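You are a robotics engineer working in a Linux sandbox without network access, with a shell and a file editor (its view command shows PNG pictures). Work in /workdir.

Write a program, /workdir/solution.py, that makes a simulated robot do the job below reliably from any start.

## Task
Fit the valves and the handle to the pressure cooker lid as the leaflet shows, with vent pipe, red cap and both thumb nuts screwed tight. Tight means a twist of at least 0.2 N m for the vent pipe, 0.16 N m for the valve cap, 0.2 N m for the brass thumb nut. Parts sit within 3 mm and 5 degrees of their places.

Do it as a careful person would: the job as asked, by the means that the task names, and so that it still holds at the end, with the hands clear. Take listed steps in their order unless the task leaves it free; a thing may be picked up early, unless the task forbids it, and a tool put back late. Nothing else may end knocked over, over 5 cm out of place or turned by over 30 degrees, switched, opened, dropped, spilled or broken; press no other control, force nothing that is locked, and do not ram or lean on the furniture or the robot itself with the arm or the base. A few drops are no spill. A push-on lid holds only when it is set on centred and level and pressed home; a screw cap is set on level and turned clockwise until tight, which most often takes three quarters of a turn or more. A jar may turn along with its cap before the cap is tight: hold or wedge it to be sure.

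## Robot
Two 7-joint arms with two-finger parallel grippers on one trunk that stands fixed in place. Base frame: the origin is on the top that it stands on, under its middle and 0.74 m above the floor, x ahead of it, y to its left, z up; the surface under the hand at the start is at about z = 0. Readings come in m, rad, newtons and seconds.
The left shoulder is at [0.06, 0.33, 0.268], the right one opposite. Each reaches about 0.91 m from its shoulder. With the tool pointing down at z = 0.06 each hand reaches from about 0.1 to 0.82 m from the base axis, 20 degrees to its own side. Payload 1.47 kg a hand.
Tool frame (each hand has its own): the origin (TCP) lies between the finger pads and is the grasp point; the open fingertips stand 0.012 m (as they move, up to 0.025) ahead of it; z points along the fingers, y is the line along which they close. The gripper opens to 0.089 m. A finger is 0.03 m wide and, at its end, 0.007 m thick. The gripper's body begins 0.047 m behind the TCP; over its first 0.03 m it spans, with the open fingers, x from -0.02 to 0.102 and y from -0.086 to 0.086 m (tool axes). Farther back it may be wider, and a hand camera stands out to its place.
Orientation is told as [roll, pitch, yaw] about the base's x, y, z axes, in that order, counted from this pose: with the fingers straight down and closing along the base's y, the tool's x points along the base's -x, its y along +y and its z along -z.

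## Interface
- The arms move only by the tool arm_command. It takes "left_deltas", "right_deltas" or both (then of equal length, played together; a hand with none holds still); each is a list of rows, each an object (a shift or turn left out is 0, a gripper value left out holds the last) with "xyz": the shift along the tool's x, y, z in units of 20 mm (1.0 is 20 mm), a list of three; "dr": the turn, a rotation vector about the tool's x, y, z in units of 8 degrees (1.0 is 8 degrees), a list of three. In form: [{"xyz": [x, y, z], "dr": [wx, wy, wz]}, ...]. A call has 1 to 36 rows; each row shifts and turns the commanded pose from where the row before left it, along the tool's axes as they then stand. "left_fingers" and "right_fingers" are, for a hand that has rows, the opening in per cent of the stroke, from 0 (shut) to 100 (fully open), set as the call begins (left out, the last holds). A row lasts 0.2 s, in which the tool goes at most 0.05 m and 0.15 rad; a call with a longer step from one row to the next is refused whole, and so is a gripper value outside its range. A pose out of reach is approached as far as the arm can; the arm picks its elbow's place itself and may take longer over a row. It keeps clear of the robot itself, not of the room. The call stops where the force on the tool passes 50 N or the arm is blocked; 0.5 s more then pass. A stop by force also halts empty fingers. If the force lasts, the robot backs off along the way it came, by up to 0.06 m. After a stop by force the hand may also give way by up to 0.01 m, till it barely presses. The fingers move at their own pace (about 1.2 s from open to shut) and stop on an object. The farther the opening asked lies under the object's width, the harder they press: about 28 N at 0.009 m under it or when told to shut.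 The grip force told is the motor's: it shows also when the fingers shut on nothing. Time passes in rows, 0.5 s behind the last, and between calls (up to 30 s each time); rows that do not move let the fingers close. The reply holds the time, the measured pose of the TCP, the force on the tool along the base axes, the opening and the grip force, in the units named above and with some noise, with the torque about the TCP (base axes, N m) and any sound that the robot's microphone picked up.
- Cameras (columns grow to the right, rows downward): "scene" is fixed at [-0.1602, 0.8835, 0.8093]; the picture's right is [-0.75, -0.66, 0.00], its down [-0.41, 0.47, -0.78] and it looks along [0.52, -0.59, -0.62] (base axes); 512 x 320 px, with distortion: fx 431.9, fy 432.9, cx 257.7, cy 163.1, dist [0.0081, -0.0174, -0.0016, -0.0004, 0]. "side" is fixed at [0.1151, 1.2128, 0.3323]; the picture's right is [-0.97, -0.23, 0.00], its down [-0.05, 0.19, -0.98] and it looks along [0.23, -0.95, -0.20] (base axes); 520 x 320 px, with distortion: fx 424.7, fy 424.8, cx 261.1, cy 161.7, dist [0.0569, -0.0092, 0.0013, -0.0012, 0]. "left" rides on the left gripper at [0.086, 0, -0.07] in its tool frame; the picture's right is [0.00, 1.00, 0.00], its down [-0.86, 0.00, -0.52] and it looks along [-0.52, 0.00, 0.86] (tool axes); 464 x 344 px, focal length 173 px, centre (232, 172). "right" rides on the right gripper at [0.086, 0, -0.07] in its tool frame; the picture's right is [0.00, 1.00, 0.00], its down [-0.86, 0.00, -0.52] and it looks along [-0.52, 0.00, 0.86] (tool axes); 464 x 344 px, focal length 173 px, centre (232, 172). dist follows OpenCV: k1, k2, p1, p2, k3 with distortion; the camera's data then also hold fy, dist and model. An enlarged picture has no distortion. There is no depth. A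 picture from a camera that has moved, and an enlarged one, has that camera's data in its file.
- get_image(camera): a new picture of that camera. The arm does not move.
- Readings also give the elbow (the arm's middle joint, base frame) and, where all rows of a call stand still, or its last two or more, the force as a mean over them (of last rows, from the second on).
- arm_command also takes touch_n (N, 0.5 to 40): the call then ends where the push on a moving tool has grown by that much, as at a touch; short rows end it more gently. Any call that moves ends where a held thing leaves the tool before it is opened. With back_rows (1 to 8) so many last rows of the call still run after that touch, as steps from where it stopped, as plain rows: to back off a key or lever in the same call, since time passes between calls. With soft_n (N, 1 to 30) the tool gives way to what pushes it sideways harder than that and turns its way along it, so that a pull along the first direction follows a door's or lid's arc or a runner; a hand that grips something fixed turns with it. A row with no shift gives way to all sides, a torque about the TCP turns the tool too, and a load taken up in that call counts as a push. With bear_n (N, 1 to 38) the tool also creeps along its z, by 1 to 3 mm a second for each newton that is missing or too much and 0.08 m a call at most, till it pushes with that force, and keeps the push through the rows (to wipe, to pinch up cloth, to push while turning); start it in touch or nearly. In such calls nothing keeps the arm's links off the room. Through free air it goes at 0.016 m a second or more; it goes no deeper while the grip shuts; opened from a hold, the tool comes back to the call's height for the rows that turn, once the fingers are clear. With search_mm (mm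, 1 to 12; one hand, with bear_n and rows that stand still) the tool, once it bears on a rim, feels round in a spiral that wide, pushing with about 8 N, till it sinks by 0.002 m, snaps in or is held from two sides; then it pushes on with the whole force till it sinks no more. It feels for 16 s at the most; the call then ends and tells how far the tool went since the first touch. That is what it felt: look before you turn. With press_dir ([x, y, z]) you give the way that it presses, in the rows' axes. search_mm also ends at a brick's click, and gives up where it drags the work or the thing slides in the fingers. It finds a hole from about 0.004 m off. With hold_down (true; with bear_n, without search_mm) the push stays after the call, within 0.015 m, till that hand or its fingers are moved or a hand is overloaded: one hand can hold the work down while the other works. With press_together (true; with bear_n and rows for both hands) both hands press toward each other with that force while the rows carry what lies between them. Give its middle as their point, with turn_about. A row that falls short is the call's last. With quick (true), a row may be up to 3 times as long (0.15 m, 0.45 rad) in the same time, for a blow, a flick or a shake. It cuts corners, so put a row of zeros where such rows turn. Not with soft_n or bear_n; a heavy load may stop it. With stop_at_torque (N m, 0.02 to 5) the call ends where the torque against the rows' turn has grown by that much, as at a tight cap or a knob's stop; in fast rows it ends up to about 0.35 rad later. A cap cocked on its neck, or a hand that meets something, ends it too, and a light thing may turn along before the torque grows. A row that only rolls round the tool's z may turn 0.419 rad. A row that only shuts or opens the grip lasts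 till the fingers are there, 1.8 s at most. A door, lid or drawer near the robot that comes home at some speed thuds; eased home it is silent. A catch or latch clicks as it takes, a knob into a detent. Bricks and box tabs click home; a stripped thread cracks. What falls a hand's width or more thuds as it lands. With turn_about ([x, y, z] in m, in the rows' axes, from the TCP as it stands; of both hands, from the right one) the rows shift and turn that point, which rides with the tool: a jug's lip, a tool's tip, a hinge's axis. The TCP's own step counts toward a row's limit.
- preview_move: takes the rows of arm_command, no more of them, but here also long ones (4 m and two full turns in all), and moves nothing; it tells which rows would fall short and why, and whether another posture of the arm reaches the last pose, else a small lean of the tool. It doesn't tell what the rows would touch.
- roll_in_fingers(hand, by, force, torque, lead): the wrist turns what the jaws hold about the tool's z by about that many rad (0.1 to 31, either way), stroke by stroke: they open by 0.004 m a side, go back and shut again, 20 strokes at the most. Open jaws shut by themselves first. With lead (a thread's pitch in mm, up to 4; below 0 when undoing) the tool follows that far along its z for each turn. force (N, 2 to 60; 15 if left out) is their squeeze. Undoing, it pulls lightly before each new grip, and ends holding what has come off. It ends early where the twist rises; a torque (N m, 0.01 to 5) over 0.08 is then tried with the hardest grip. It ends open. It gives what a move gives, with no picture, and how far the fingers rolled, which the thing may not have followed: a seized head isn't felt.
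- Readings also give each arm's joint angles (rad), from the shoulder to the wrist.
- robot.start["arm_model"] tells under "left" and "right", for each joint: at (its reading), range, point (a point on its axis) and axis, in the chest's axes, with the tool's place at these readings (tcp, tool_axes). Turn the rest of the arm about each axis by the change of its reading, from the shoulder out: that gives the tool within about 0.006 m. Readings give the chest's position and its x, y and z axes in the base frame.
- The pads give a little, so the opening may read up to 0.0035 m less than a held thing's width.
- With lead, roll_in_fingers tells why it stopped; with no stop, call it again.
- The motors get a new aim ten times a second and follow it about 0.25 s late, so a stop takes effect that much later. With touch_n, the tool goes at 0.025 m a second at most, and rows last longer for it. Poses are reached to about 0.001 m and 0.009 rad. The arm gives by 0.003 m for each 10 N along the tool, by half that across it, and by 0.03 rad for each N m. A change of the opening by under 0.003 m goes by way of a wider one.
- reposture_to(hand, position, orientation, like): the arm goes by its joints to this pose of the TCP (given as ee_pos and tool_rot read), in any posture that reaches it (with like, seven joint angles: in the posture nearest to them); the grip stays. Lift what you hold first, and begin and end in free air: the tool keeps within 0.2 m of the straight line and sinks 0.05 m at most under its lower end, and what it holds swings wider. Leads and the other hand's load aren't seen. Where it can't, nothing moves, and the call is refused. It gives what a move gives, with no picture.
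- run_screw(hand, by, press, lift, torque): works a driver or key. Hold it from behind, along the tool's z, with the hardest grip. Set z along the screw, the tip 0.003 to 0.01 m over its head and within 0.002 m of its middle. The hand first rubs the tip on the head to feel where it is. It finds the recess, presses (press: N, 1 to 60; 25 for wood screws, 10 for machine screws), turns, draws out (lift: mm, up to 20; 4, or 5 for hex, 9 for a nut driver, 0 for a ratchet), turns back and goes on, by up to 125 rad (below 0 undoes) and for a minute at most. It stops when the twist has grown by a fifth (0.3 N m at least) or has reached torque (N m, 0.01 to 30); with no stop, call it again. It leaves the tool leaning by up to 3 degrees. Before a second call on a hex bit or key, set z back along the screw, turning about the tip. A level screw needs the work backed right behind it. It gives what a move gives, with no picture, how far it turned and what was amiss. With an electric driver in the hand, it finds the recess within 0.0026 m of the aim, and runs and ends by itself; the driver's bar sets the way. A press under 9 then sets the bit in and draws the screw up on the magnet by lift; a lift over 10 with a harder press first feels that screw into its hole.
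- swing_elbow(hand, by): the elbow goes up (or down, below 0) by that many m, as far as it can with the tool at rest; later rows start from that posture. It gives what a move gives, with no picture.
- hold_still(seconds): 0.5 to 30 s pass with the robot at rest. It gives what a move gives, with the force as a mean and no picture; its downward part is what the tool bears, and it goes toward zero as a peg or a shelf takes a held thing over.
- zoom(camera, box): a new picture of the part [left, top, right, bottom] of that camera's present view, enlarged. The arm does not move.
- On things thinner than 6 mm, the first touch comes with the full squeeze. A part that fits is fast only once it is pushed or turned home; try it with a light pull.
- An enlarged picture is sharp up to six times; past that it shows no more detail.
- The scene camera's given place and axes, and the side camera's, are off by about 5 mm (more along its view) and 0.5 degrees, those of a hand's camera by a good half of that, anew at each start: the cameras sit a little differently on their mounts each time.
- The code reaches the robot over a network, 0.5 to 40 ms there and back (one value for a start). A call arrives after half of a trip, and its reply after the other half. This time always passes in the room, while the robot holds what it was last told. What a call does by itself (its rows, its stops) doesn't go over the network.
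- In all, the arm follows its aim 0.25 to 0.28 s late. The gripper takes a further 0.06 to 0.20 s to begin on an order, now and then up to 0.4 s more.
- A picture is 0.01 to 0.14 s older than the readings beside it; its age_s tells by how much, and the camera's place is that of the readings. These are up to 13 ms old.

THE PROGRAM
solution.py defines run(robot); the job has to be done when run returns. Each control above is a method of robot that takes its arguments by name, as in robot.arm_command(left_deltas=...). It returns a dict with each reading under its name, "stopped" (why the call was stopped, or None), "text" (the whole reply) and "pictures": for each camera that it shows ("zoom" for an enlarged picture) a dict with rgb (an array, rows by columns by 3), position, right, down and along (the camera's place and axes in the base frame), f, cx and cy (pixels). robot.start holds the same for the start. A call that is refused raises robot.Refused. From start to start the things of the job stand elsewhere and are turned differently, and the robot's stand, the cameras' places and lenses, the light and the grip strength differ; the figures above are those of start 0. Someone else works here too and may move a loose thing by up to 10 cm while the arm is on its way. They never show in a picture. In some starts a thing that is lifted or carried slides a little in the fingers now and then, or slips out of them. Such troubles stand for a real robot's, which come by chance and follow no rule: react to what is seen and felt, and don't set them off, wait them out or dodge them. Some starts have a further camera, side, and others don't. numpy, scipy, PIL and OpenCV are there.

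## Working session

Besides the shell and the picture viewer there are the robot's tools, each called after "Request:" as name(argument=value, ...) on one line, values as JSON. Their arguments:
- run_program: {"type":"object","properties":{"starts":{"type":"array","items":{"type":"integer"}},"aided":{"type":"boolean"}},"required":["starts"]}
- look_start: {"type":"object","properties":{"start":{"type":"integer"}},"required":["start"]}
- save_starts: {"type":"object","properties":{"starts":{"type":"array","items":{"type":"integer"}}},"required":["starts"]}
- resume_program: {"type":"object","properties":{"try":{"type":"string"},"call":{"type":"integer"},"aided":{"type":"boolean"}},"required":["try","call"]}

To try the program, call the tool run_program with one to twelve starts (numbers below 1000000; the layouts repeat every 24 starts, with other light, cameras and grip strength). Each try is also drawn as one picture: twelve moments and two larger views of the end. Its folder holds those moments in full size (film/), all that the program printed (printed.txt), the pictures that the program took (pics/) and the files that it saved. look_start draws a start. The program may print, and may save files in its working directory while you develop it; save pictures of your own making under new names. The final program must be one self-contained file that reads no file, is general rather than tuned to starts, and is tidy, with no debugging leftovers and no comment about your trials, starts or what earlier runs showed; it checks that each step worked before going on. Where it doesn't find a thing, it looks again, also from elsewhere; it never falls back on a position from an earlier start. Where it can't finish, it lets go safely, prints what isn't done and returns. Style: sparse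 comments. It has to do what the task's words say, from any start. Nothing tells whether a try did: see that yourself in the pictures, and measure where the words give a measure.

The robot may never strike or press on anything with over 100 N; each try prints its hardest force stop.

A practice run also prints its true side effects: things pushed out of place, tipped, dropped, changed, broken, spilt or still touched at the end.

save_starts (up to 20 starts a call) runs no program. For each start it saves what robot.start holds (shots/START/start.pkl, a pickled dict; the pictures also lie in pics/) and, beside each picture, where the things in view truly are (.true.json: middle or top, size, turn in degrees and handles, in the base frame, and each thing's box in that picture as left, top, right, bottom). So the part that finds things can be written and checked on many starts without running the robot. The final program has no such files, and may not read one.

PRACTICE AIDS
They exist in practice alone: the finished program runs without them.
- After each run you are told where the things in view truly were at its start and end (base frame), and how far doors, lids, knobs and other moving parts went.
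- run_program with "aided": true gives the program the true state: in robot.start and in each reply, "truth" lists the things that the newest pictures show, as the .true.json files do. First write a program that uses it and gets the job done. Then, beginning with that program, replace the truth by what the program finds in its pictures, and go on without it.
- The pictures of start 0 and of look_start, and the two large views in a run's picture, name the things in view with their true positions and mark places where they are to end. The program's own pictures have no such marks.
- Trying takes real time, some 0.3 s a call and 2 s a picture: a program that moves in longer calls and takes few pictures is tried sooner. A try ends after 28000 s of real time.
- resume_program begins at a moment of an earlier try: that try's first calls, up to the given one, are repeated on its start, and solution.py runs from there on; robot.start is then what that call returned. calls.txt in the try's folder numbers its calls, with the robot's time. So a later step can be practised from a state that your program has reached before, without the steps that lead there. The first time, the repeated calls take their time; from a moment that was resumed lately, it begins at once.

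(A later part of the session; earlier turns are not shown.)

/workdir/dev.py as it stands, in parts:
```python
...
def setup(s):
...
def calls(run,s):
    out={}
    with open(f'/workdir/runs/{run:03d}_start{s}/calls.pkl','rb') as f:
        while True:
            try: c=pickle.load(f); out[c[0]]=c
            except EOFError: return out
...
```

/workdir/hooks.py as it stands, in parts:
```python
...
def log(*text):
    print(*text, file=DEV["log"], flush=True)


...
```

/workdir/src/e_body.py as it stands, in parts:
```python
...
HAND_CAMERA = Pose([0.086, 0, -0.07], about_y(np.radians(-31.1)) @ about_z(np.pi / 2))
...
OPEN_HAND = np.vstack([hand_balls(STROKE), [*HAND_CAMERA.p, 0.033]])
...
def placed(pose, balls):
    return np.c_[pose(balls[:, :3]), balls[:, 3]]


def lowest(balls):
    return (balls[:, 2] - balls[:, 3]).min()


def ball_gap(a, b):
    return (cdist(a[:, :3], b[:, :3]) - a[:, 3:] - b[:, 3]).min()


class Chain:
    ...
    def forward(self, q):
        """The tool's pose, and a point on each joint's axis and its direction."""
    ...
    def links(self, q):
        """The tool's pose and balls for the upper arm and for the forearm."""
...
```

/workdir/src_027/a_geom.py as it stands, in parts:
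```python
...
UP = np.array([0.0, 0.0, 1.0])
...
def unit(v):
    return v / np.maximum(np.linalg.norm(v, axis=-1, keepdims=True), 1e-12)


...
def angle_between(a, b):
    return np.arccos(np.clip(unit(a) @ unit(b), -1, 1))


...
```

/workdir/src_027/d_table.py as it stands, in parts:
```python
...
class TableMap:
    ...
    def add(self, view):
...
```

```bash
cd /workdir && grep -E "REFUSED" runs/029_*/log.txt | sed 's/runs.029_start//; s/log.txt//; s/it found no way there; nothing moved//; s/ \+/ /g' | cut -c1-330
```

```text
48/: [88] REFUSED left from=[456.15 -23.93 98.21] q=[ 1.02 0.42 -0.01 2.02 -1.05 1.01 2.28] to=[424.26 -12.65 87.55] q=[ 0.78 0.18 0. 2.38 -1.81 0.35 -0.92] w=13 other=[-0.28 -0.59 0.01 2.2 0.01 1.54 1.59] gaps=[410. 301. 127. 203. 305. 263. 61. 880. 59. 44. 337. 201. 256. 125. 378. 246. 40. 107. 214.]
48/: [89] REFUSED left from=[465.85 221.37 200.41] q=[ 0.31 -0.13 -0.05 2.27 -0.01 1. 1.6 ] to=[424.26 -12.65 87.55] q=[ 0.78 0.18 0. 2.38 -1.81 0.35 -0.92] w=13 other=[-0.28 -0.59 0.01 2.2 0.01 1.54 1.59] gaps=[ 410. 301. 127. 203. 305. 263. 61. -120. 59. 44. 337. 201. 256. 125. 378. 246. 40. 107. 214.]
52/: [395] REFUSED left from=[ 64.27 -114.96 95.64] q=[ 1.16 0.25 0.06 2.29 1.03 1.03 -2.41] to=[ 167.29 -119.87 95.37] q=[1.11 0.15 0. 2.39 1.21 0.75 0.9 ] w=25 other=[-0.71 -0.28 0. 2.75 0. 0.68 0.86] gaps=[121. 143. 135. 179. 271. 192. 81. 880. 67. 65. 239. 93. 147. 129. 129. 167. 48. 215. 98.]
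57/: [168] REFUSED right from=[ 536.09 -327.58 97.85] q=[-0.32 0.31 0.01 2.19 1.04 1.03 -2.37] to=[ 385.26 -424.35 88.25] q=[-0.52 0.29 0. 2.16 0.35 1.37 0.34] w=13 other=[ 0.24 -0.19 0.02 1.87 0.01 1.46 1.59] gaps=[356. 455. 128. 309. 581. 269. 101. 880. 60. 58. 344. 482. 246. 360. 228. 235. 41. 342. 404.]
57/: [168] REFUSED right from=[ 536.09 -327.58 97.85] q=[-0.32 0.31 0.01 2.19 1.04 1.03 -2.37] to=[ 385.26 -424.35 88.25] q=[-0.52 0.29 0. 2.16 0.35 1.37 0.34] w=13 other=[ 0.24 -0.19 0.02 1.87 0.01 1.46 1.59] gaps=[ 356. 455. 128. 309. 581. 269. 101. -120. 60. 58. 344. 482. 246. 360. 228. 235. 41. 342. 404.]
57/: [405] REFUSED right from=[ 613.85 -291.13 97.07] q=[-0.23 0.48 0.03 1.94 1.06 0.99 -2.24] to=[ 386.46 -427.15 94.87] q=[-0.59 0.22 0. 2.25 0.48 1.3 0.44] w=27 other=[ 0.57 -0.13 -0.04 2.27 -0.01 1. 1.61] gaps=[369. 494. 134. 302. 578. 245. 100. 880. 67. 65. 358. 482. 245. 357. 227. 222. 48. 339. 354.]
57/: [405] REFUSED right from=[ 613.85 -291.13 97.07] q=[-0.23 0.48 0.03 1.94 1.06 0.99 -2.24] to=[ 386.46 -427.15 94.87] q=[-0.59 0.22 0. 2.25 0.48 1.3 0.44] w=27 other=[ 0.57 -0.13 -0.04 2.27 -0.01 1. 1.61] gaps=[ 369. 494. 134. 302. 578. 245. 100. -120. 67. 65. 358. 482. 245. 357. 227. 222. 48. 339. 354.]
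57/: [438] REFUSED right from=[ 615.31 -324.54 96.85] q=[-0.16 0.33 0.01 2.18 1.5 0.64 -2.22] to=[ 612.29 -326.98 94.3 ] q=[0.07 0.31 0. 2.18 2.05 0.14 0.95] w=26 other=[ 0.52 -0.2 0. 1.87 -0. 1.47 -0.87] gaps=[ 425. 311. 133. 290. 556. 244. 48. 1451. 66. 64. 353. 497. 286. 155. 445. 276. 47. 133. 238.]
57/: [438] REFUSED right from=[ 615.31 -324.54 96.85] q=[-0.16 0.33 0.01 2.18 1.5 0.64 -2.22] to=[ 612.29 -326.98 94.3 ] q=[0.07 0.31 0. 2.18 2.05 0.14 0.95] w=26 other=[ 0.52 -0.2 0. 1.87 -0. 1.47 -0.87] gaps=[ 425. 311. 133. 290. 556. 244. 48. -120. 66. 64. 353. 497. 286. 155. 445. 276. 47. 133. 238.]
60/: [217] REFUSED right from=[355.09 43.98 98.24] q=[ 1.21 0.36 0.02 2.11 -0.96 1.12 2.4 ] to=[331.93 139.78 88.48] q=[ 0.99 0.3 0. 2.2 -2.11 0.16 -0.87] w=13 other=[-0.72 -0.79 -0.03 2.13 -0.02 1.8 -1.56] gaps=[315. 239. 128. 165. 235. 291. 49. 880. 60. 52. 234. 162. 219. 83. 230. 175. 41. 65. 138.]
60/: [219] REFUSED right from=[474.59 -3.92 315.84] q=[ 0.89 -0.14 0.01 2.19 -1.05 0.85 0.36] to=[331.93 139.78 88.48] q=[ 0.99 0.3 0. 2.2 -2.11 0.16 -0.87] w=13 other=[-0.72 -0.79 -0.03 2.13 -0.02 1.8 -1.56] gaps=[ 315. 239. 128. 165. 235. 291. 49. -120. 60. 52. 234. 162. 219. 83. 230. 175. 41. 65. 138.]
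60/: [254] REFUSED right from=[386.99 38.03 98.69] q=[ 0.47 0.55 0.08 1.8 0.69 1.35 -2.43] to=[358.79 133.04 88.84] q=[0.86 0.34 0. 2.16 1.32 0.61 1.04] w=13 other=[-0.79 -1.04 0. 2.73 0. 1.45 -1.6 ] gaps=[ 287. 175. 121. 244. 331. 245. 75. 2735. 60. 45. 219. 260. 267. 61. 248. 258. 41. 45. 212.]
60/: [254] REFUSED right from=[386.99 38.03 98.69] q=[ 0.47 0.55 0.08 1.8 0.69 1.35 -2.43] to=[358.79 133.04 88.84] q=[0.86 0.34 0. 2.16 1.32 0.61 1.04] w=13 other=[-0.79 -1.04 0. 2.73 0. 1.45 -1.6 ] gaps=[ 287. 175. 121. 244. 331. 245. 75. -120. 60. 45. 219. 260. 267. 61. 248. 258. 41. 45. 212.]
60/: [255] REFUSED right from=[387.09 38.73 170.59] q=[ 0.45 0.44 0.09 1.76 0.68 1.47 -2.33] to=[371.49 40.08 169.98] q=[ 1.1 -0.01 0. 2.4 -1.27 0.77 2.08] w=13 other=[-0.79 -1.04 0. 2.73 0. 1.45 -1.6 ] gaps=[ 376. 308. 191. 166. 213. 256. 82. 1201. 119. 162. 278. 158. 219. 134. 329. 209. 102. 112. 96.]
60/: [330] REFUSED left from=[350.06 154.46 99.02] q=[ 0.83 0.11 0.05 2.38 -0.59 1.2 -0.53] to=[340.15 28.95 96.59] q=[ 1.21 0.19 0. 2.37 -1.03 1.08 2.48] w=13 other=[ 0.01 -0.19 -0. 1.86 0. 1.47 -1.59] gaps=[130. 300. 111. 134. 180. 266. 94. 880. 63. 65. 306. 132. 180. 115. 311. 170. 45. 97. 93.]
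60/: [330] REFUSED left from=[350.06 154.46 99.02] q=[ 0.83 0.11 0.05 2.38 -0.59 1.2 -0.53] to=[340.15 28.95 96.59] q=[ 1.21 0.19 0. 2.37 -1.03 1.08 2.48] w=13 other=[ 0.01 -0.19 -0. 1.86 0. 1.47 -1.59] gaps=[ 130. 300. 111. 134. 180. 266. 94. -120. 63. 65. 306. 132. 180. 115. 311. 170. 45. 97. 93.]
60/: [330] REFUSED left from=[350.06 154.46 99.02] q=[ 0.83 0.11 0.05 2.38 -0.59 1.2 -0.53] to=[463.69 204.18 96.6 ] q=[ 0.65 0.11 0. 2.48 -1.26 0.92 2.44] w=13 other=[ 0.01 -0.19 -0. 1.86 0. 1.47 -1.59] gaps=[120. 142. 111. 256. 374. 235. 89. 442. 69. 85. 95. 251. 274. 13. 316. 252. 49. 26. 287.]
60/: [330] REFUSED left from=[350.06 154.46 99.02] q=[ 0.83 0.11 0.05 2.38 -0.59 1.2 -0.53] to=[463.69 204.18 96.6 ] q=[ 0.65 0.11 0. 2.48 -1.26 0.92 2.44] w=13 other=[ 0.01 -0.19 -0. 1.86 0. 1.47 -1.59] gaps=[ 120. 142. 111. 256. 374. 235. 89. -120. 69. 85. 95. 251. 274. 13. 316. 252. 49. 26. 287.]
60/: [559] REFUSED left from=[ 102.1 -137.27 96.95] q=[ 1.1 0.34 0.05 2.15 0.96 1.09 -2.38] to=[254.72 7.72 94.34] q=[0.7 0.23 0. 2.25 0.63 1.22 0.57] w=25 other=[-1.75 -0.13 -0.08 2.27 -0.01 1. -1.38] gaps=[138. 119. 134. 264. 397. 240. 98. 880. 66. 62. 213. 152. 278. 104. 276. 244. 47. 174. 284.]
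64/: [98] REFUSED left from=[ 268.45 -325.47 98.05] q=[ 1.17 0.64 0.04 1.72 -1.89 0.14 1.99] to=[ 158.37 -112.65 86.78] q=[1.32 0.06 0. 2.53 1.9 0.35 0.82] w=13 other=[-2.27 -0.2 -0.08 1.87 -0.02 1.47 0.72] gaps=[107. 257. 126. 85. 254. 158. 61. 880. 58. 51. 355. 66. 151. 235. 135. 171. 39. 306. 195.]
64/: [130] REFUSED left from=[ 160.67 -129.24 98.04] q=[1.09 0.08 0.22 2.48 1.6 0.37 1.03] to=[ 176.31 -124.13 96.39] q=[ 1.02 0.21 0. 2.36 1.31 0.88 -2.39] w=13 other=[-2.27 -0.2 -0.08 1.87 -0.02 1.47 0.72] gaps=[130. 203. 111. 187. 290. 198. 87. 880. 69. 54. 302. 109. 148. 204. 131. 138. 49. 317. 165.]
64/: [269] REFUSED left from=[ 147.96 -118.74 98.77] q=[1.41 0.07 0.05 2.43 2.4 0.07 0.67] to=[ 176.29 -124.14 96.09] q=[ 1.02 0.21 0. 2.36 1.32 0.88 -2.39] w=13 other=[-2.52 -0.13 -0.09 2.27 -0.01 1. 0.74] gaps=[130. 205. 111. 187. 289. 198. 87. 880. 69. 55. 302. 109. 148. 209. 131. 138. 49. 318. 180.]
64/: [326] REFUSED left from=[ 165.81 -130.92 97.97] q=[ 1.07 0.19 0.01 2.37 1.31 0.82 -2.34] to=[ 158.51 -112.69 87.58] q=[1.32 0.06 0. 2.53 1.9 0.35 0.83] w=13 other=[-2.52 -0.13 -0.1 2.27 -0.01 1. 0.74] gaps=[106. 259. 127. 86. 255. 158. 61. 880. 59. 51. 355. 67. 151. 238. 135. 171. 40. 307. 209.]
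64/: [355] REFUSED left from=[ 153.98 -126.66 97.23] q=[1.14 0.07 0.27 2.48 1.9 0.22 0.96] to=[ 176.06 -124.16 93.45] q=[ 1.03 0.21 0. 2.36 1.32 0.88 -2.4 ] w=13 other=[-2.52 -0.13 -0.1 2.27 -0.01 1. 0.74] gaps=[131. 204. 108. 185. 289. 198. 87. 880. 66. 52. 303. 108. 148. 204. 130. 138. 46. 318. 180.]
65/: [186] REFUSED left from=[254.25 -43.32 97.24] q=[ 1.44 0.3 0.02 2.18 -0.83 1.22 2.51] to=[250.56 118.52 88.15] q=[ 1.28 -0.08 0. 2.66 -0.73 1.09 -0.55] w=13 other=[-1.03 -0.13 -0.01 2.27 -0. 1. 0.5 ] gaps=[ 87. 169. 128. 94. 231. 186. 94. 880. 60. 19. 199. 82. 184. 37. 189. 140. 41. 43. 161.]
65/: [308] REFUSED left from=[257.79 -47.57 97.86] q=[ 1.44 0.32 0. 2.16 -0.81 1.22 2.48] to=[251.43 119.79 88.25] q=[ 1.28 -0.08 0. 2.66 -0.73 1.09 -0.56] w=12 other=[-1.55 -0.13 -0.02 2.27 -0.01 1. 0.29] gaps=[ 87. 168. 128. 95. 232. 185. 94. 880. 60. 20. 203. 84. 184. 37. 188. 139. 41. 43. 196.]
68/: [459] REFUSED left from=[ 147.87 -139.61 96.98] q=[ 1.04 0.5 0.04 1.87 0.72 1.32 -2.45] to=[ 159.78 -111.76 95.36] q=[1.4 0.05 0. 2.48 2.39 0.17 0.62] w=27 other=[-0.02 -0.19 0.01 1.87 0.01 1.47 -0.39] gaps=[488. 434. 135. 42. 236. 181. 49. 880. 67. 65. 385. 58. 150. 377. 134. 168. 48. 363. 106.]
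68/: [462] REFUSED left from=[ 268.97 -177.31 299.88] q=[ 0.93 -0.07 0.03 2.17 1.19 0.82 -0.49] to=[ 159.78 -111.76 95.36] q=[1.4 0.05 0. 2.48 2.39 0.17 0.62] w=27 other=[-0.02 -0.19 0.01 1.87 0.01 1.47 -0.39] gaps=[ 488. 434. 135. 42. 236. 181. 49. -120. 67. 65. 385. 58. 150. 377. 134. 168. 48. 363. 106.]
68/: [462] REFUSED left from=[ 268.97 -177.31 299.88] q=[ 0.93 -0.07 0.03 2.17 1.19 0.82 -0.49] to=[433.07 -64.15 98.23] q=[ 1.1 0.49 0. 1.92 -1. 1.08 2.28] w=27 other=[-0.02 -0.19 0.01 1.87 0.01 1.47 -0.39] gaps=[ 325. 336. 119. 207. 167. 357. 94. 2669. 71. 63. 317. 243. 166. 142. 356. 156. 50. 120. 103.]
```

```bash
cd /workdir && cat dev.py | head -70; cat t18.py | head -40; ls runs/029_start48 | head -20; tail -5 runs/029_start48/calls.txt
```

```text
import glob,pickle,json,time,sys,os
for f in sorted(glob.glob('/workdir/src/*.py')): exec(compile(open(f).read(),f,'exec'))
def note(*a,**k): pass
def trace(*a,**k): pass
np.set_printoptions(suppress=True, precision=3, linewidth=170)
def truth(s): return json.load(open(f'/workdir/shots/{s}/pics/000_scene.true.json'))['things']
def start(s): return pickle.load(open(f'/workdir/shots/{s}/start.pkl','rb'))
def dots(im,uv,c=(0,255,255),k=1,r=12):
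    for u in uv:
        if np.abs(u).max()<3000: cv2.circle(im,tuple((((u+0.5)*k-0.5)*16).round().astype(int)),r,c,-1,cv2.LINE_AA,4)
def sheet(tiles,cols,name='m.png',scale=1):
    h=max(t.shape[0] for t in tiles); w=max(t.shape[1] for t in tiles); M=np.zeros((h*((len(tiles)+cols-1)//cols),w*cols,3),np.uint8)
    for k,t in enumerate(tiles):
        if t.ndim==2: t=np.dstack([t]*3)
        M[k//cols*h:k//cols*h+t.shape[0],k%cols*w:k%cols*w+t.shape[1]]=t
    if scale!=1: M=cv2.resize(M,None,fx=scale,fy=scale,interpolation=cv2.INTER_AREA)
    cv2.imwrite('/workdir/'+name,M[...,::-1])
KINDS={'fibre washer':'washer','pressure weight':'weight','valve plunger':'plunger','lid handle':'handle','vent pipe':'vent pipe','valve cap':'cap','brass thumb nut':'nut','valve parts board':'board'}
def true_things(tr):
    out=[]
    for t in tr:
        if t['name'] in KINDS:
            k=KINDS[t['name']]; R=about_z(np.radians(t['yaw']))@about_y(np.radians(t['tilt']))
            th=Thing(k,Pose([0,0,0],R)); th.pose=Pose(np.array(t['centre'])-R@th.shape.middle,R)
            th.pose.p[2]=t['foot_top_z'][0]-th.shape.lowest(R)
            out.append(th)
    return out
def setup(s):
    st=start(s); room=Room(); rd=dict(st)
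    arms=[Arm(None,h,room,rd) for h in ('left','right')]; arms[0].other,arms[1].other=arms[1],arms[0]
    for cam in ('scene','left','right'): room.map.add(View(st['pictures'][cam]))
    room.views=[a.view_of(st['pictures'][a.side]) for a in arms]
    room.read_map()
    T={t['name']:t for t in truth(s)}
    room.lid=Pose([*T['cooker lid']['centre'][:2],0],about_z(np.radians(T['cooker lid']['yaw'])))
    room.loose=true_things(truth(s))
    return room,arms
def pic(run,n):
    d=glob.glob(f'/workdir/runs/{run:03d}_*')[0]; calls=[int(l.split()[0]) for l in open(d+'/calls.txt') if l.split()[-1] in('zoom','get_image')]
    f=sorted([x for x in glob.glob(f'{d}/pics/*.png') if '/000_' not in x],key=lambda x:int(os.path.basename(x).split('_')[0]))[calls.index(n)]
    p=json.load(open(f[:-4]+'.json')); p={k:(np.array(v) if isinstance(v,list) else v) for k,v in p.items()}
    p['rgb']=cv2.imread(f)[...,::-1].copy(); return p
def views(run,s):
    d=pickle.load(open(f'/workdir/runs/{run:03d}_start{s}/data.pkl','rb')); out=[]
    for e in d['views']:
        R=e['pose'][1]
        v=View(dict(rgb=e['rgb'],f=e['f'][0],cx=e['centre'][0]+.5,cy=e['centre'][1]+.5,right=R[:,0],down=R[:,1],along=R[:,2],position=e['pose'][0]))
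        v.blind,v.wood,v.grey,v.tag,v.spot=e['blind'],e['wood'],e['grey'],e['tag'],e.get('spot'); out.append(v)
    return out,Pose(*d['lid'])

class Fake:
    class Refused(Exception): pass
    def __init__(s,arms): s.arms={a.side:a for a in arms}; s.n=0; s.len=0
    def reposture_to(s,hand,position,orientation,like):
        s.n+=1; s.len+=np.abs(np.array(like)-s.arms[hand].q).max()
        return {hand+'_joint angles':like,hand+'_ee_pos':np.array(position),hand+'_tool_rot':orientation,'stopped':None}
def fake(s):
    room,arms=setup(s); f=Fake(arms)
    for a in arms: a.robot=f; a.bias=np.zeros(3)
    return room,arms,f
def pics(run,s):
    d=f'/workdir/runs/{run:03d}_start{s}'; calls=[int(l.split()[0]) for l in open(d+'/calls.txt') if l.split()[-1] in('zoom','get_image')]
    F=sorted([x for x in glob.glob(f'{d}/pics/*.png') if '/000_' not in x],key=lambda x:int(os.path.basename(x).split('_')[0]))
    return dict(zip(calls,F))
def load_pic(f):
    p=json.load(open(f[:-4]+'.json')); p={k:(np.array(v) if isinstance(v,list) else v) for k,v in p.items()}
    p['rgb']=cv2.imread(f)[...,::-1].copy(); return p
def calls(run,s):
    out={}
    with open(f'/workdir/runs/{run:03d}_start{s}/calls.pkl','rb') as f:
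from dev import *
for kind,R in ('plunger',about_y(np.pi/2)),('cap',about_y(np.pi/2)),('vent pipe',about_y(np.pi/2)),('nut',about_y(np.pi/2)),('weight',about_y(np.pi/2)),('nut',np.eye(3)),('plunger',np.eye(3)),('washer',np.eye(3)),('nut',about_y(np.pi)):
    th=Thing(kind,Pose([0,0,0],R)); th.pose.p[2]=-th.shape.lowest(R); print(kind,stance(th.pose))
    for righting in (True,False)[not stance(th.pose):]:
        out=[]
        for g in other_holds(th,0,righting):
            c,p=min(g,key=lambda o:o[0]); P=p[1]; C=P([[-0.015,0,0.0254],[0.015,0,0.0254]]); low=C[C[:,2].argmin()]
            out.append(f"{np.degrees(angle_between(P.axis,-UP)):.0f}:{c:.1f}"+(f"({low[0]*1000:.0f},{low[2]*1000:.1f})" if righting else ''))
        print('   ',*out)
calls.pkl
calls.txt
film
film.png
fit_0003_000.jpg
fit_0009_001.jpg
fit_0012_002.jpg
fit_0015_003.jpg
fit_0018_004.jpg
fit_0021_005.jpg
fit_0024_006.jpg
fit_0030_007.jpg
fit_0033_008.jpg
fit_0036_009.jpg
fit_0039_010.jpg
fit_0042_011.jpg
fit_0045_012.jpg
fit_0048_013.jpg
fit_0049_014.jpg
fit_0050_015.jpg
434 678.6 s hold_still
435 678.6 s zoom
436 681.6 s reposture_to
437 682.6 s hold_still
438 682.7 s zoom
```

```bash
cd /workdir && sed -n 70,90p dev.py; cat > t19.py <<'E'
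from dev import *
import re
room,arms=setup(0); A={a.side:a for a in arms}
def feats(arm,a,b):
    Q=np.linspace(a,b,40); P=[arm.chain.forward(q)[0] for q in Q]; p=np.array([x.p for x in P])
    d=unit(p[-1]-p[0]); t=np.clip((p-p[0])@d,0,np.linalg.norm(p[-1]-p[0])); dev=np.linalg.norm(p-p[0]-t[:,None]*d,axis=1).max()
    tilt=np.degrees([angle_between(x.axis,-UP) for x in P])
    low=np.array([lowest(placed(x,OPEN_HAND)) for x in P])
    cam=np.array([x(HAND_CAMERA.p)[2] for x in P])
    g=[]
    for q,x in zip(Q,P):
        _,u,f=arm.chain.links(q); g.append(ball_gap(placed(x,OPEN_HAND[[0,1,2,3,8,9,-1]]),f[:9]))
    return f"dev={dev*1000:4.0f} sink={(min(p[0,2],p[-1,2])-p[:,2].min())*1000:3.0f} z={p[:,2].min()*1000:3.0f} tilt={tilt[0]:3.0f},{tilt.max():3.0f},{tilt[-1]:3.0f} low={low[0]*1000:3.0f},{low.min()*1000:3.0f},{low[-1]*1000:3.0f} cam={cam[0]*1000:3.0f},{cam.min()*1000:3.0f},{cam[-1]*1000:3.0f} g={min(g)*1000:3.0f} dq={np.round(b-a,1)}", tilt
seen=set()
for f in sorted(glob.glob('runs/029_*/log.txt')):
    for l in open(f):
        if 'REFUSED' in l:
            qs=[np.array(x.split(),float) for x in re.findall(r'q=\[([^\]]*)\]',l)]
            k=(tuple(qs[0]),tuple(qs[1]))
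            if k in seen: continue
            seen.add(k); side=l.split()[2]
            print('REF',f[14:16],l.split()[0],feats(A[side],*qs[:2])[0])
for s in 48,50,57,60,64,65,68:
    C=calls(29,s); prev=None
    for n in sorted(C):
        c=C[n]
        side,control,args,r=c[-4:]
        if control=='reposture_to' and prev is not None:
            a,b=np.array(prev[side+'_joint angles']),np.array(r[side+'_joint angles'])
            if r[side+'_finger_force']>5 and np.abs(b-a).max()>1.3:
                t,tilt=feats(A[side],a,b)
                if tilt.max()>25: print('ok ',s,n,t)
        prev=r
E
python3 t19.py | cut -c1-190
```

```text
    with open(f'/workdir/runs/{run:03d}_start{s}/calls.pkl','rb') as f:
        while True:
            try: c=pickle.load(f); out[c[0]]=c
            except EOFError: return out
def mounts(run,s):
    import re
    C=calls(run,s); out={}
    for l in open(f'/workdir/runs/{run:03d}_start{s}/log.txt'):
        m=re.match(r' \[(\d+)\] calibrated x=\[([^\]]*)\]',l)
        if m: x=np.array(m[2].split(),float)/1000; out[C[int(m[1])][1]]=Pose(x[:3],turn(x[3:6]))
    return out
REF 48 [88] dev=  18 sink=  0 z= 90 tilt= 48, 48, 42 low= 96, 51, 51 cam=210, 84, 84 g= 66 dq=[-0.2 -0.2  0.   0.4 -0.8 -0.7 -3.2]
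REF 48 [89] dev=  68 sink=  0 z= 90 tilt=  0, 43, 42 low=224, 51, 51 cam=269, 84, 84 g= 66 dq=[ 0.5  0.3  0.   0.1 -1.8 -0.6 -2.5]
REF 52 [395] dev=   6 sink=  0 z= 94 tilt= 48, 48, 42 low= 89, 58, 58 cam=205, 91, 91 g= 66 dq=[-0.  -0.1 -0.1  0.1  0.2 -0.3  3.3]
REF 57 [168] dev=   5 sink=  1 z= 87 tilt= 48, 48, 42 low= 93, 49, 49 cam=208, 82, 82 g= 66 dq=[-0.2 -0.  -0.  -0.  -0.7  0.3  2.7]
REF 57 [405] dev=  14 sink=  2 z= 92 tilt= 48, 48, 42 low= 94, 55, 55 cam=208, 88, 88 g= 66 dq=[-0.4 -0.3 -0.   0.3 -0.6  0.3  2.7]
REF 57 [438] dev=  13 sink=  0 z= 92 tilt= 48, 48, 42 low= 94, 54, 54 cam=209, 87, 87 g= 66 dq=[ 0.2 -0.  -0.   0.   0.5 -0.5  3.2]
REF 60 [217] dev=  55 sink=  0 z= 88 tilt= 48, 49, 42 low= 93, 50, 50 cam=208, 83, 83 g= 66 dq=[-0.2 -0.1 -0.   0.1 -1.2 -1.  -3.3]
REF 60 [219] dev=  59 sink=  0 z= 88 tilt= 51, 56, 42 low=280, 50, 50 cam=379, 83, 83 g= 66 dq=[ 0.1  0.4 -0.   0.  -1.1 -0.7 -1.2]
REF 60 [254] dev=   8 sink=  0 z= 90 tilt= 48, 48, 42 low= 94, 51, 51 cam=209, 84, 84 g= 66 dq=[ 0.4 -0.2 -0.1  0.4  0.6 -0.7  3.5]
REF 60 [255] dev= 102 sink= 53 z=117 tilt= 49, 49, 48 low=165,116,168 cam=280,156,283 g= 66 dq=[ 0.7 -0.4 -0.1  0.6 -2.  -0.7  4.4]
REF 60 [330] dev=  10 sink=  0 z= 98 tilt= 40, 50, 50 low= 63, 62, 90 cam= 96, 95,208 g= 66 dq=[ 0.4  0.1 -0.  -0.  -0.4 -0.1  3. ]
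REF 60 [330] dev=   1 sink=  0 z= 98 tilt= 40, 50, 50 low= 63, 62, 92 cam= 96, 95,210 g= 66 dq=[-0.2  0.  -0.   0.1 -0.7 -0.3  3. ]
REF 60 [559] dev=  13 sink=  0 z= 93 tilt= 48, 48, 42 low= 91, 54, 54 cam=207, 87, 87 g= 66 dq=[-0.4 -0.1 -0.   0.1 -0.3  0.1  2.9]
REF 64 [98] dev=  23 sink=  0 z= 89 tilt= 48, 48, 42 low= 91, 50, 50 cam=205, 83, 83 g= 78 dq=[ 0.2 -0.6 -0.   0.8  3.8  0.2 -1.2]
REF 64 [130] dev=   8 sink=  0 z= 96 tilt= 40, 50, 50 low= 64, 63, 89 cam= 97, 96,207 g= 66 dq=[-0.1  0.1 -0.2 -0.1 -0.3  0.5 -3.4]
REF 64 [269] dev=  42 sink=  0 z= 97 tilt= 40, 50, 50 low= 67, 67, 89 cam=100,100,208 g= 66 dq=[-0.4  0.1 -0.  -0.1 -1.1  0.8 -3.1]
REF 64 [326] dev=   8 sink=  0 z= 89 tilt= 48, 48, 42 low= 94, 50, 50 cam=208, 83, 83 g= 66 dq=[ 0.2 -0.1 -0.   0.2  0.6 -0.5  3.2]
REF 64 [355] dev=  22 sink=  0 z= 97 tilt= 40, 50, 50 low= 64, 64, 89 cam= 97, 97,208 g= 66 dq=[-0.1  0.1 -0.3 -0.1 -0.6  0.7 -3.4]
REF 65 [186] dev=   8 sink=  0 z= 89 tilt= 48, 48, 42 low= 96, 51, 51 cam=211, 84, 84 g= 66 dq=[-0.2 -0.4 -0.   0.5  0.1 -0.1 -3.1]
REF 65 [308] dev=   8 sink=  0 z= 89 tilt= 48, 48, 42 low= 93, 51, 51 cam=207, 84, 84 g= 66 dq=[-0.2 -0.4  0.   0.5  0.1 -0.1 -3. ]
REF 68 [459] dev= 100 sink=  0 z= 99 tilt= 48, 55, 43 low= 96, 59, 59 cam=210, 92, 92 g= 66 dq=[ 0.4 -0.4 -0.   0.6  1.7 -1.2  3.1]
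REF 68 [462] dev=  42 sink=  0 z= 99 tilt= 55, 60, 43 low=263, 59, 59 cam=365, 92, 92 g= 67 dq=[ 0.5  0.1 -0.   0.3  1.2 -0.6  1.1]
REF 68 [462] dev=  82 sink=  2 z= 95 tilt= 55, 55, 48 low=263, 93, 93 cam=365,189,207 g= 67 dq=[ 0.2  0.6 -0.  -0.2 -2.2  0.3  2.8]
ok  48 90 dev=   7 sink=  0 z= 98 tilt=  0, 48, 48 low=224, 94, 94 cam=270,188,208 g= 66 dq=[-0.8  0.7  0.1 -0.5  0.6  0.4 -4.2]
ok  48 122 dev=  73 sink= 10 z= 77 tilt= 48, 48, 42 low=166, 49, 49 cam=281, 82, 82 g= 66 dq=[ 0.6  0.5 -0.  -0.4 -1.8  0.4  1.5]
ok  48 149 dev=  72 sink= 30 z= 66 tilt= 40, 50, 50 low= 65, 52, 88 cam= 98, 96,207 g= 66 dq=[-0.7  0.  -0.   0.1  1.5 -0.  -1.9]
ok  48 200 dev=  22 sink=  0 z= 90 tilt= 48, 48, 42 low= 94, 51, 51 cam=209, 84, 84 g= 66 dq=[ 0.2  0.5  0.  -0.8 -0.8  0.6  2.7]
ok  48 227 dev=   8 sink=  0 z= 96 tilt= 40, 50, 50 low= 64, 64, 89 cam= 97, 97,207 g= 66 dq=[-0.2 -0.2  0.   0.4  0.6 -0.3 -2.8]
ok  48 282 dev=  60 sink=  7 z= 80 tilt= 48, 48, 42 low=165, 48, 48 cam=280, 81, 81 g= 66 dq=[ 0.7  0.3  0.  -0.3 -1.6  0.1  1.7]
ok  48 309 dev=  70 sink= 32 z= 63 tilt= 40, 50, 50 low= 65, 51, 88 cam= 98, 95,206 g= 66 dq=[-0.7  0.1 -0.   0.   1.5  0.  -1.9]
ok  48 365 dev=  59 sink= 41 z= 52 tilt= 48, 48, 42 low= 92, 48, 55 cam=207, 84, 88 g= 66 dq=[ 0.7  0.3 -0.1 -0.5 -1.6  0.5  1.5]
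ok  48 394 dev=   8 sink=  0 z= 94 tilt= 40, 50, 50 low= 65, 64, 87 cam= 98, 97,205 g= 66 dq=[ 0.1 -0.3 -0.   0.7 -0.4 -0.3  3.1]
ok  50 91 dev=  32 sink=  0 z= 88 tilt= 48, 48, 42 low= 94, 50, 50 cam=208, 83, 83 g= 66 dq=[-0.3  0.3  0.  -0.6  0.7  0.7 -2.8]
ok  50 118 dev=   8 sink=  0 z= 98 tilt= 40, 50, 50 low= 63, 63, 90 cam= 96, 96,209 g= 66 dq=[ 0.3 -0.4 -0.1  0.7 -0.3 -0.3  3.2]
ok  50 167 dev=  31 sink=  1 z= 88 tilt= 48, 48, 42 low= 92, 50, 50 cam=206, 83, 83 g= 66 dq=[ 0.3  0.5  0.  -0.9 -0.9  0.7  2.6]
ok  50 209 dev=  11 sink=  4 z= 91 tilt= 40, 50, 50 low= 63, 62, 88 cam= 96, 95,206 g= 66 dq=[ 0.2 -0.3  0.   0.7  0.8 -0.5 -2.5]
ok  50 299 dev=   1 sink=  0 z= 95 tilt= 40, 50, 50 low= 63, 63, 88 cam= 96, 96,206 g= 66 dq=[-0.1  0.1  0.  -0.   0.1  0.1 -3.2]
ok  50 366 dev=   9 sink=  0 z= 95 tilt=  6, 42, 42 low=152, 56, 56 cam=189, 89, 89 g= 66 dq=[-0.3 -0.   0.2  0.2 -1.3 -0.1 -2.5]
ok  50 404 dev=  53 sink=  0 z= 95 tilt= 40, 50, 50 low=306, 88, 88 cam=339,206,206 g= 95 dq=[-0.4  0.2 -0.   0.4  1.4  0.5  0.1]
ok  57 90 dev=  10 sink=  0 z= 88 tilt= 48, 48, 42 low= 94, 50, 50 cam=209, 83, 83 g= 66 dq=[-0.1  0.3 -0.  -0.6 -0.4  0.5  2.9]
ok  57 117 dev=   7 sink=  0 z= 95 tilt= 40, 50, 50 low= 64, 64, 87 cam= 97, 97,206 g= 66 dq=[-0.  -0.5  0.   0.9  0.3 -0.3 -3.3]
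ok  57 512 dev=  48 sink=  0 z= 93 tilt= 48, 49, 42 low= 94, 55, 55 cam=209, 88, 88 g= 68 dq=[-0.1  0.6 -0.  -1.1  1.   0.9 -2.6]
ok  60 162 dev=  32 sink=  0 z= 96 tilt= 40, 50, 50 low= 65, 65, 88 cam= 98, 98,206 g= 66 dq=[-0.1 -0.5 -0.   1.  -0.7 -0.6  3. ]
ok  60 220 dev=  16 sink=  0 z= 98 tilt= 51, 51, 48 low=280, 94, 94 cam=379,209,209 g= 75 dq=[ 0.3  0.5  0.  -0.1  0.1  0.3  2. ]
ok  60 257 dev=  21 sink=  0 z=161 tilt= 48, 48, 25 low=335,161,161 cam=450,201,201 g= 66 dq=[ 0.3 -0.1 -0.   0.5 -1.1 -0.5  2.2]
ok  60 258 dev=  27 sink=  0 z= 98 tilt= 25, 48, 48 low=161, 94, 94 cam=201,201,208 g= 75 dq=[ 0.3 -0.1  0.   0.5 -1.1 -0.5  2.2]
ok  60 297 dev=  50 sink=  9 z= 95 tilt= 48, 48, 22 low=167,104,104 cam=281,137,137 g= 76 dq=[-0.1  0.   0.   0.1  1.5 -0.5 -0.7]
ok  60 298 dev=  46 sink=  0 z= 88 tilt= 22, 43, 42 low=104, 50, 50 cam=137, 83, 83 g= 85 dq=[-0.1  0.   0.   0.1  1.5 -0.5 -0.7]
ok  60 331 dev=  68 sink= 32 z= 64 tilt= 40, 50, 50 low= 64, 54, 88 cam= 97, 95,207 g= 66 dq=[ 0.2  0.  -0.1  0.1  1.8 -0.3 -1.9]
ok  60 387 dev=  32 sink= 10 z= 72 tilt= 48, 48, 14 low= 93, 72, 97 cam=208,129,130 g= 66 dq=[ 0.3 -0.1 -0.2 -0.  -1.2  0.1  2. ]
ok  60 562 dev=  29 sink=  0 z= 94 tilt=  0, 42, 42 low=385, 55, 55 cam=430, 88, 88 g= 66 dq=[ 0.1  0.4  0.1  0.4  0.6 -0.3  2.2]
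ok  64 133 dev=   7 sink=  0 z=139 tilt=  0, 30, 30 low=225,129,129 cam=270,208,208 g= 66 dq=[ 0.3  0.2 -0.   0.   0.7 -0.1 -1.7]
ok  64 134 dev=   5 sink=  0 z= 97 tilt= 30, 50, 50 low=129, 90, 90 cam=208,208,208 g= 66 dq=[ 0.2  0.2  0.   0.   0.7 -0.1 -1.7]
ok  64 190 dev=  88 sink= 19 z= 70 tilt= 48, 48, 42 low=166, 50, 50 cam=281, 83, 83 g= 66 dq=[ 0.2  0.2  0.5 -0.1 -2.3  0.   1.3]
ok  64 272 dev=   7 sink=  0 z=139 tilt=  0, 30, 30 low=225,130,130 cam=270,214,214 g= 66 dq=[ 0.3  0.2 -0.   0.   0.7 -0.1 -1.5]
ok  64 273 dev=   4 sink=  0 z= 97 tilt= 30, 50, 50 low=130, 89, 89 cam=214,207,207 g= 67 dq=[ 0.2  0.2  0.1  0.   0.7 -0.1 -1.5]
ok  64 358 dev=   7 sink=  0 z=138 tilt=  0, 29, 29 low=225,129,129 cam=270,208,208 g= 66 dq=[ 0.2  0.2  0.1  0.   0.7 -0.1 -1.7]
ok  64 359 dev=   5 sink=  0 z= 93 tilt= 29, 50, 50 low=129, 86, 86 cam=208,204,204 g= 66 dq=[ 0.2  0.2  0.   0.   0.7 -0.1 -1.7]
ok  65 129 dev=  66 sink= 41 z=129 tilt= 40, 50, 50 low=136,122,163 cam=169,166,281 g= 67 dq=[-0.6  0.2 -0.1 -0.2  1.4  0.2 -1.6]
ok  65 188 dev=  24 sink=  0 z= 88 tilt=  0, 42, 42 low=385, 49, 49 cam=430, 82, 82 g= 66 dq=[ 0.5  0.1  0.   0.8 -0.7 -0.4 -2.1]
ok  65 224 dev=  56 sink=  0 z= 96 tilt= 40, 50, 50 low=135, 89, 89 cam=168,165,207 g= 66 dq=[-0.3  0.7 -0.  -0.6  1.4  0.  -1.7]
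ok  65 253 dev=  76 sink= 42 z=127 tilt= 40, 50, 50 low=135,120,162 cam=168,165,280 g= 67 dq=[-0.7  0.1 -0.1 -0.1  1.5  0.2 -1.5]
ok  65 310 dev=  24 sink=  0 z= 88 tilt=  0, 42, 42 low=385, 50, 50 cam=430, 83, 83 g= 66 dq=[ 0.5  0.1  0.   0.8 -0.7 -0.4 -2.2]
ok  65 346 dev=  55 sink=  0 z= 96 tilt= 40, 50, 50 low=135, 89, 89 cam=168,168,207 g= 68 dq=[-0.4  0.9 -0.1 -0.7  1.5  0.1 -1.5]
ok  65 399 dev=  35 sink=  8 z= 87 tilt= 48, 48, 42 low=102, 56, 56 cam=217, 89, 89 g= 73 dq=[-0.7  0.1  0.1 -0.3  1.   0.5 -2.4]
ok  65 511 dev=  16 sink=  5 z= 87 tilt= 40, 50, 50 low= 66, 61, 85 cam= 99, 97,203 g= 66 dq=[-0.5 -0.  -0.   0.1  0.9 -0.3 -2.5]
ok  68 93 dev=  77 sink= 40 z= 47 tilt= 48, 48, 42 low= 94, 45, 48 cam=208, 79, 81 g= 75 dq=[-0.7  0.3  0.  -0.4  1.7  0.2 -1.5]
ok  68 123 dev=  35 sink= 11 z= 84 tilt= 40, 50, 50 low= 64, 62, 88 cam= 97, 96,206 g= 66 dq=[-0.3 -0.4  0.   0.8  1.1 -0.7 -2.2]
ok  68 179 dev=  19 sink=  0 z= 88 tilt= 48, 48, 42 low= 95, 49, 49 cam=209, 82, 82 g= 66 dq=[ 0.1  0.5 -0.1 -0.9 -0.6  0.7  2.7]
ok  68 240 dev= 108 sink=  0 z= 97 tilt= 40, 55, 50 low= 64, 64, 90 cam= 97, 97,208 g= 66 dq=[-0.  -0.6 -0.   1.1  1.5 -1.2 -2.8]
ok  68 298 dev=  43 sink= 24 z= 63 tilt= 48, 48, 42 low= 94, 47, 49 cam=208, 80, 82 g= 66 dq=[ 0.4  0.5 -0.1 -1.  -1.3  0.8  1.8]
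ok  68 360 dev=   9 sink=  0 z= 96 tilt= 40, 50, 50 low= 64, 64, 89 cam= 97, 97,207 g= 66 dq=[ 0.2 -0.3 -0.   0.7 -0.5 -0.4  3. ]
ok  68 465 dev=  24 sink=  0 z=242 tilt=  0, 28, 28 low=274,236,236 cam=320,320,321 g= 67 dq=[ 0.4  0.8 -0.  -0.4 -0.5 -0.2  1.4]
ok  68 466 dev=  33 sink=  0 z= 98 tilt= 28, 48, 48 low=236, 94, 94 cam=321,209,209 g= 75 dq=[ 0.4  0.8  0.  -0.4 -0.5 -0.2  1.4]
ok  68 494 dev=  29 sink= 17 z= 77 tilt= 48, 48, 42 low= 93, 56, 56 cam=208, 89, 89 g= 75 dq=[-0.8  0.6  0.1 -1.1  1.3  0.6 -2. ]
```

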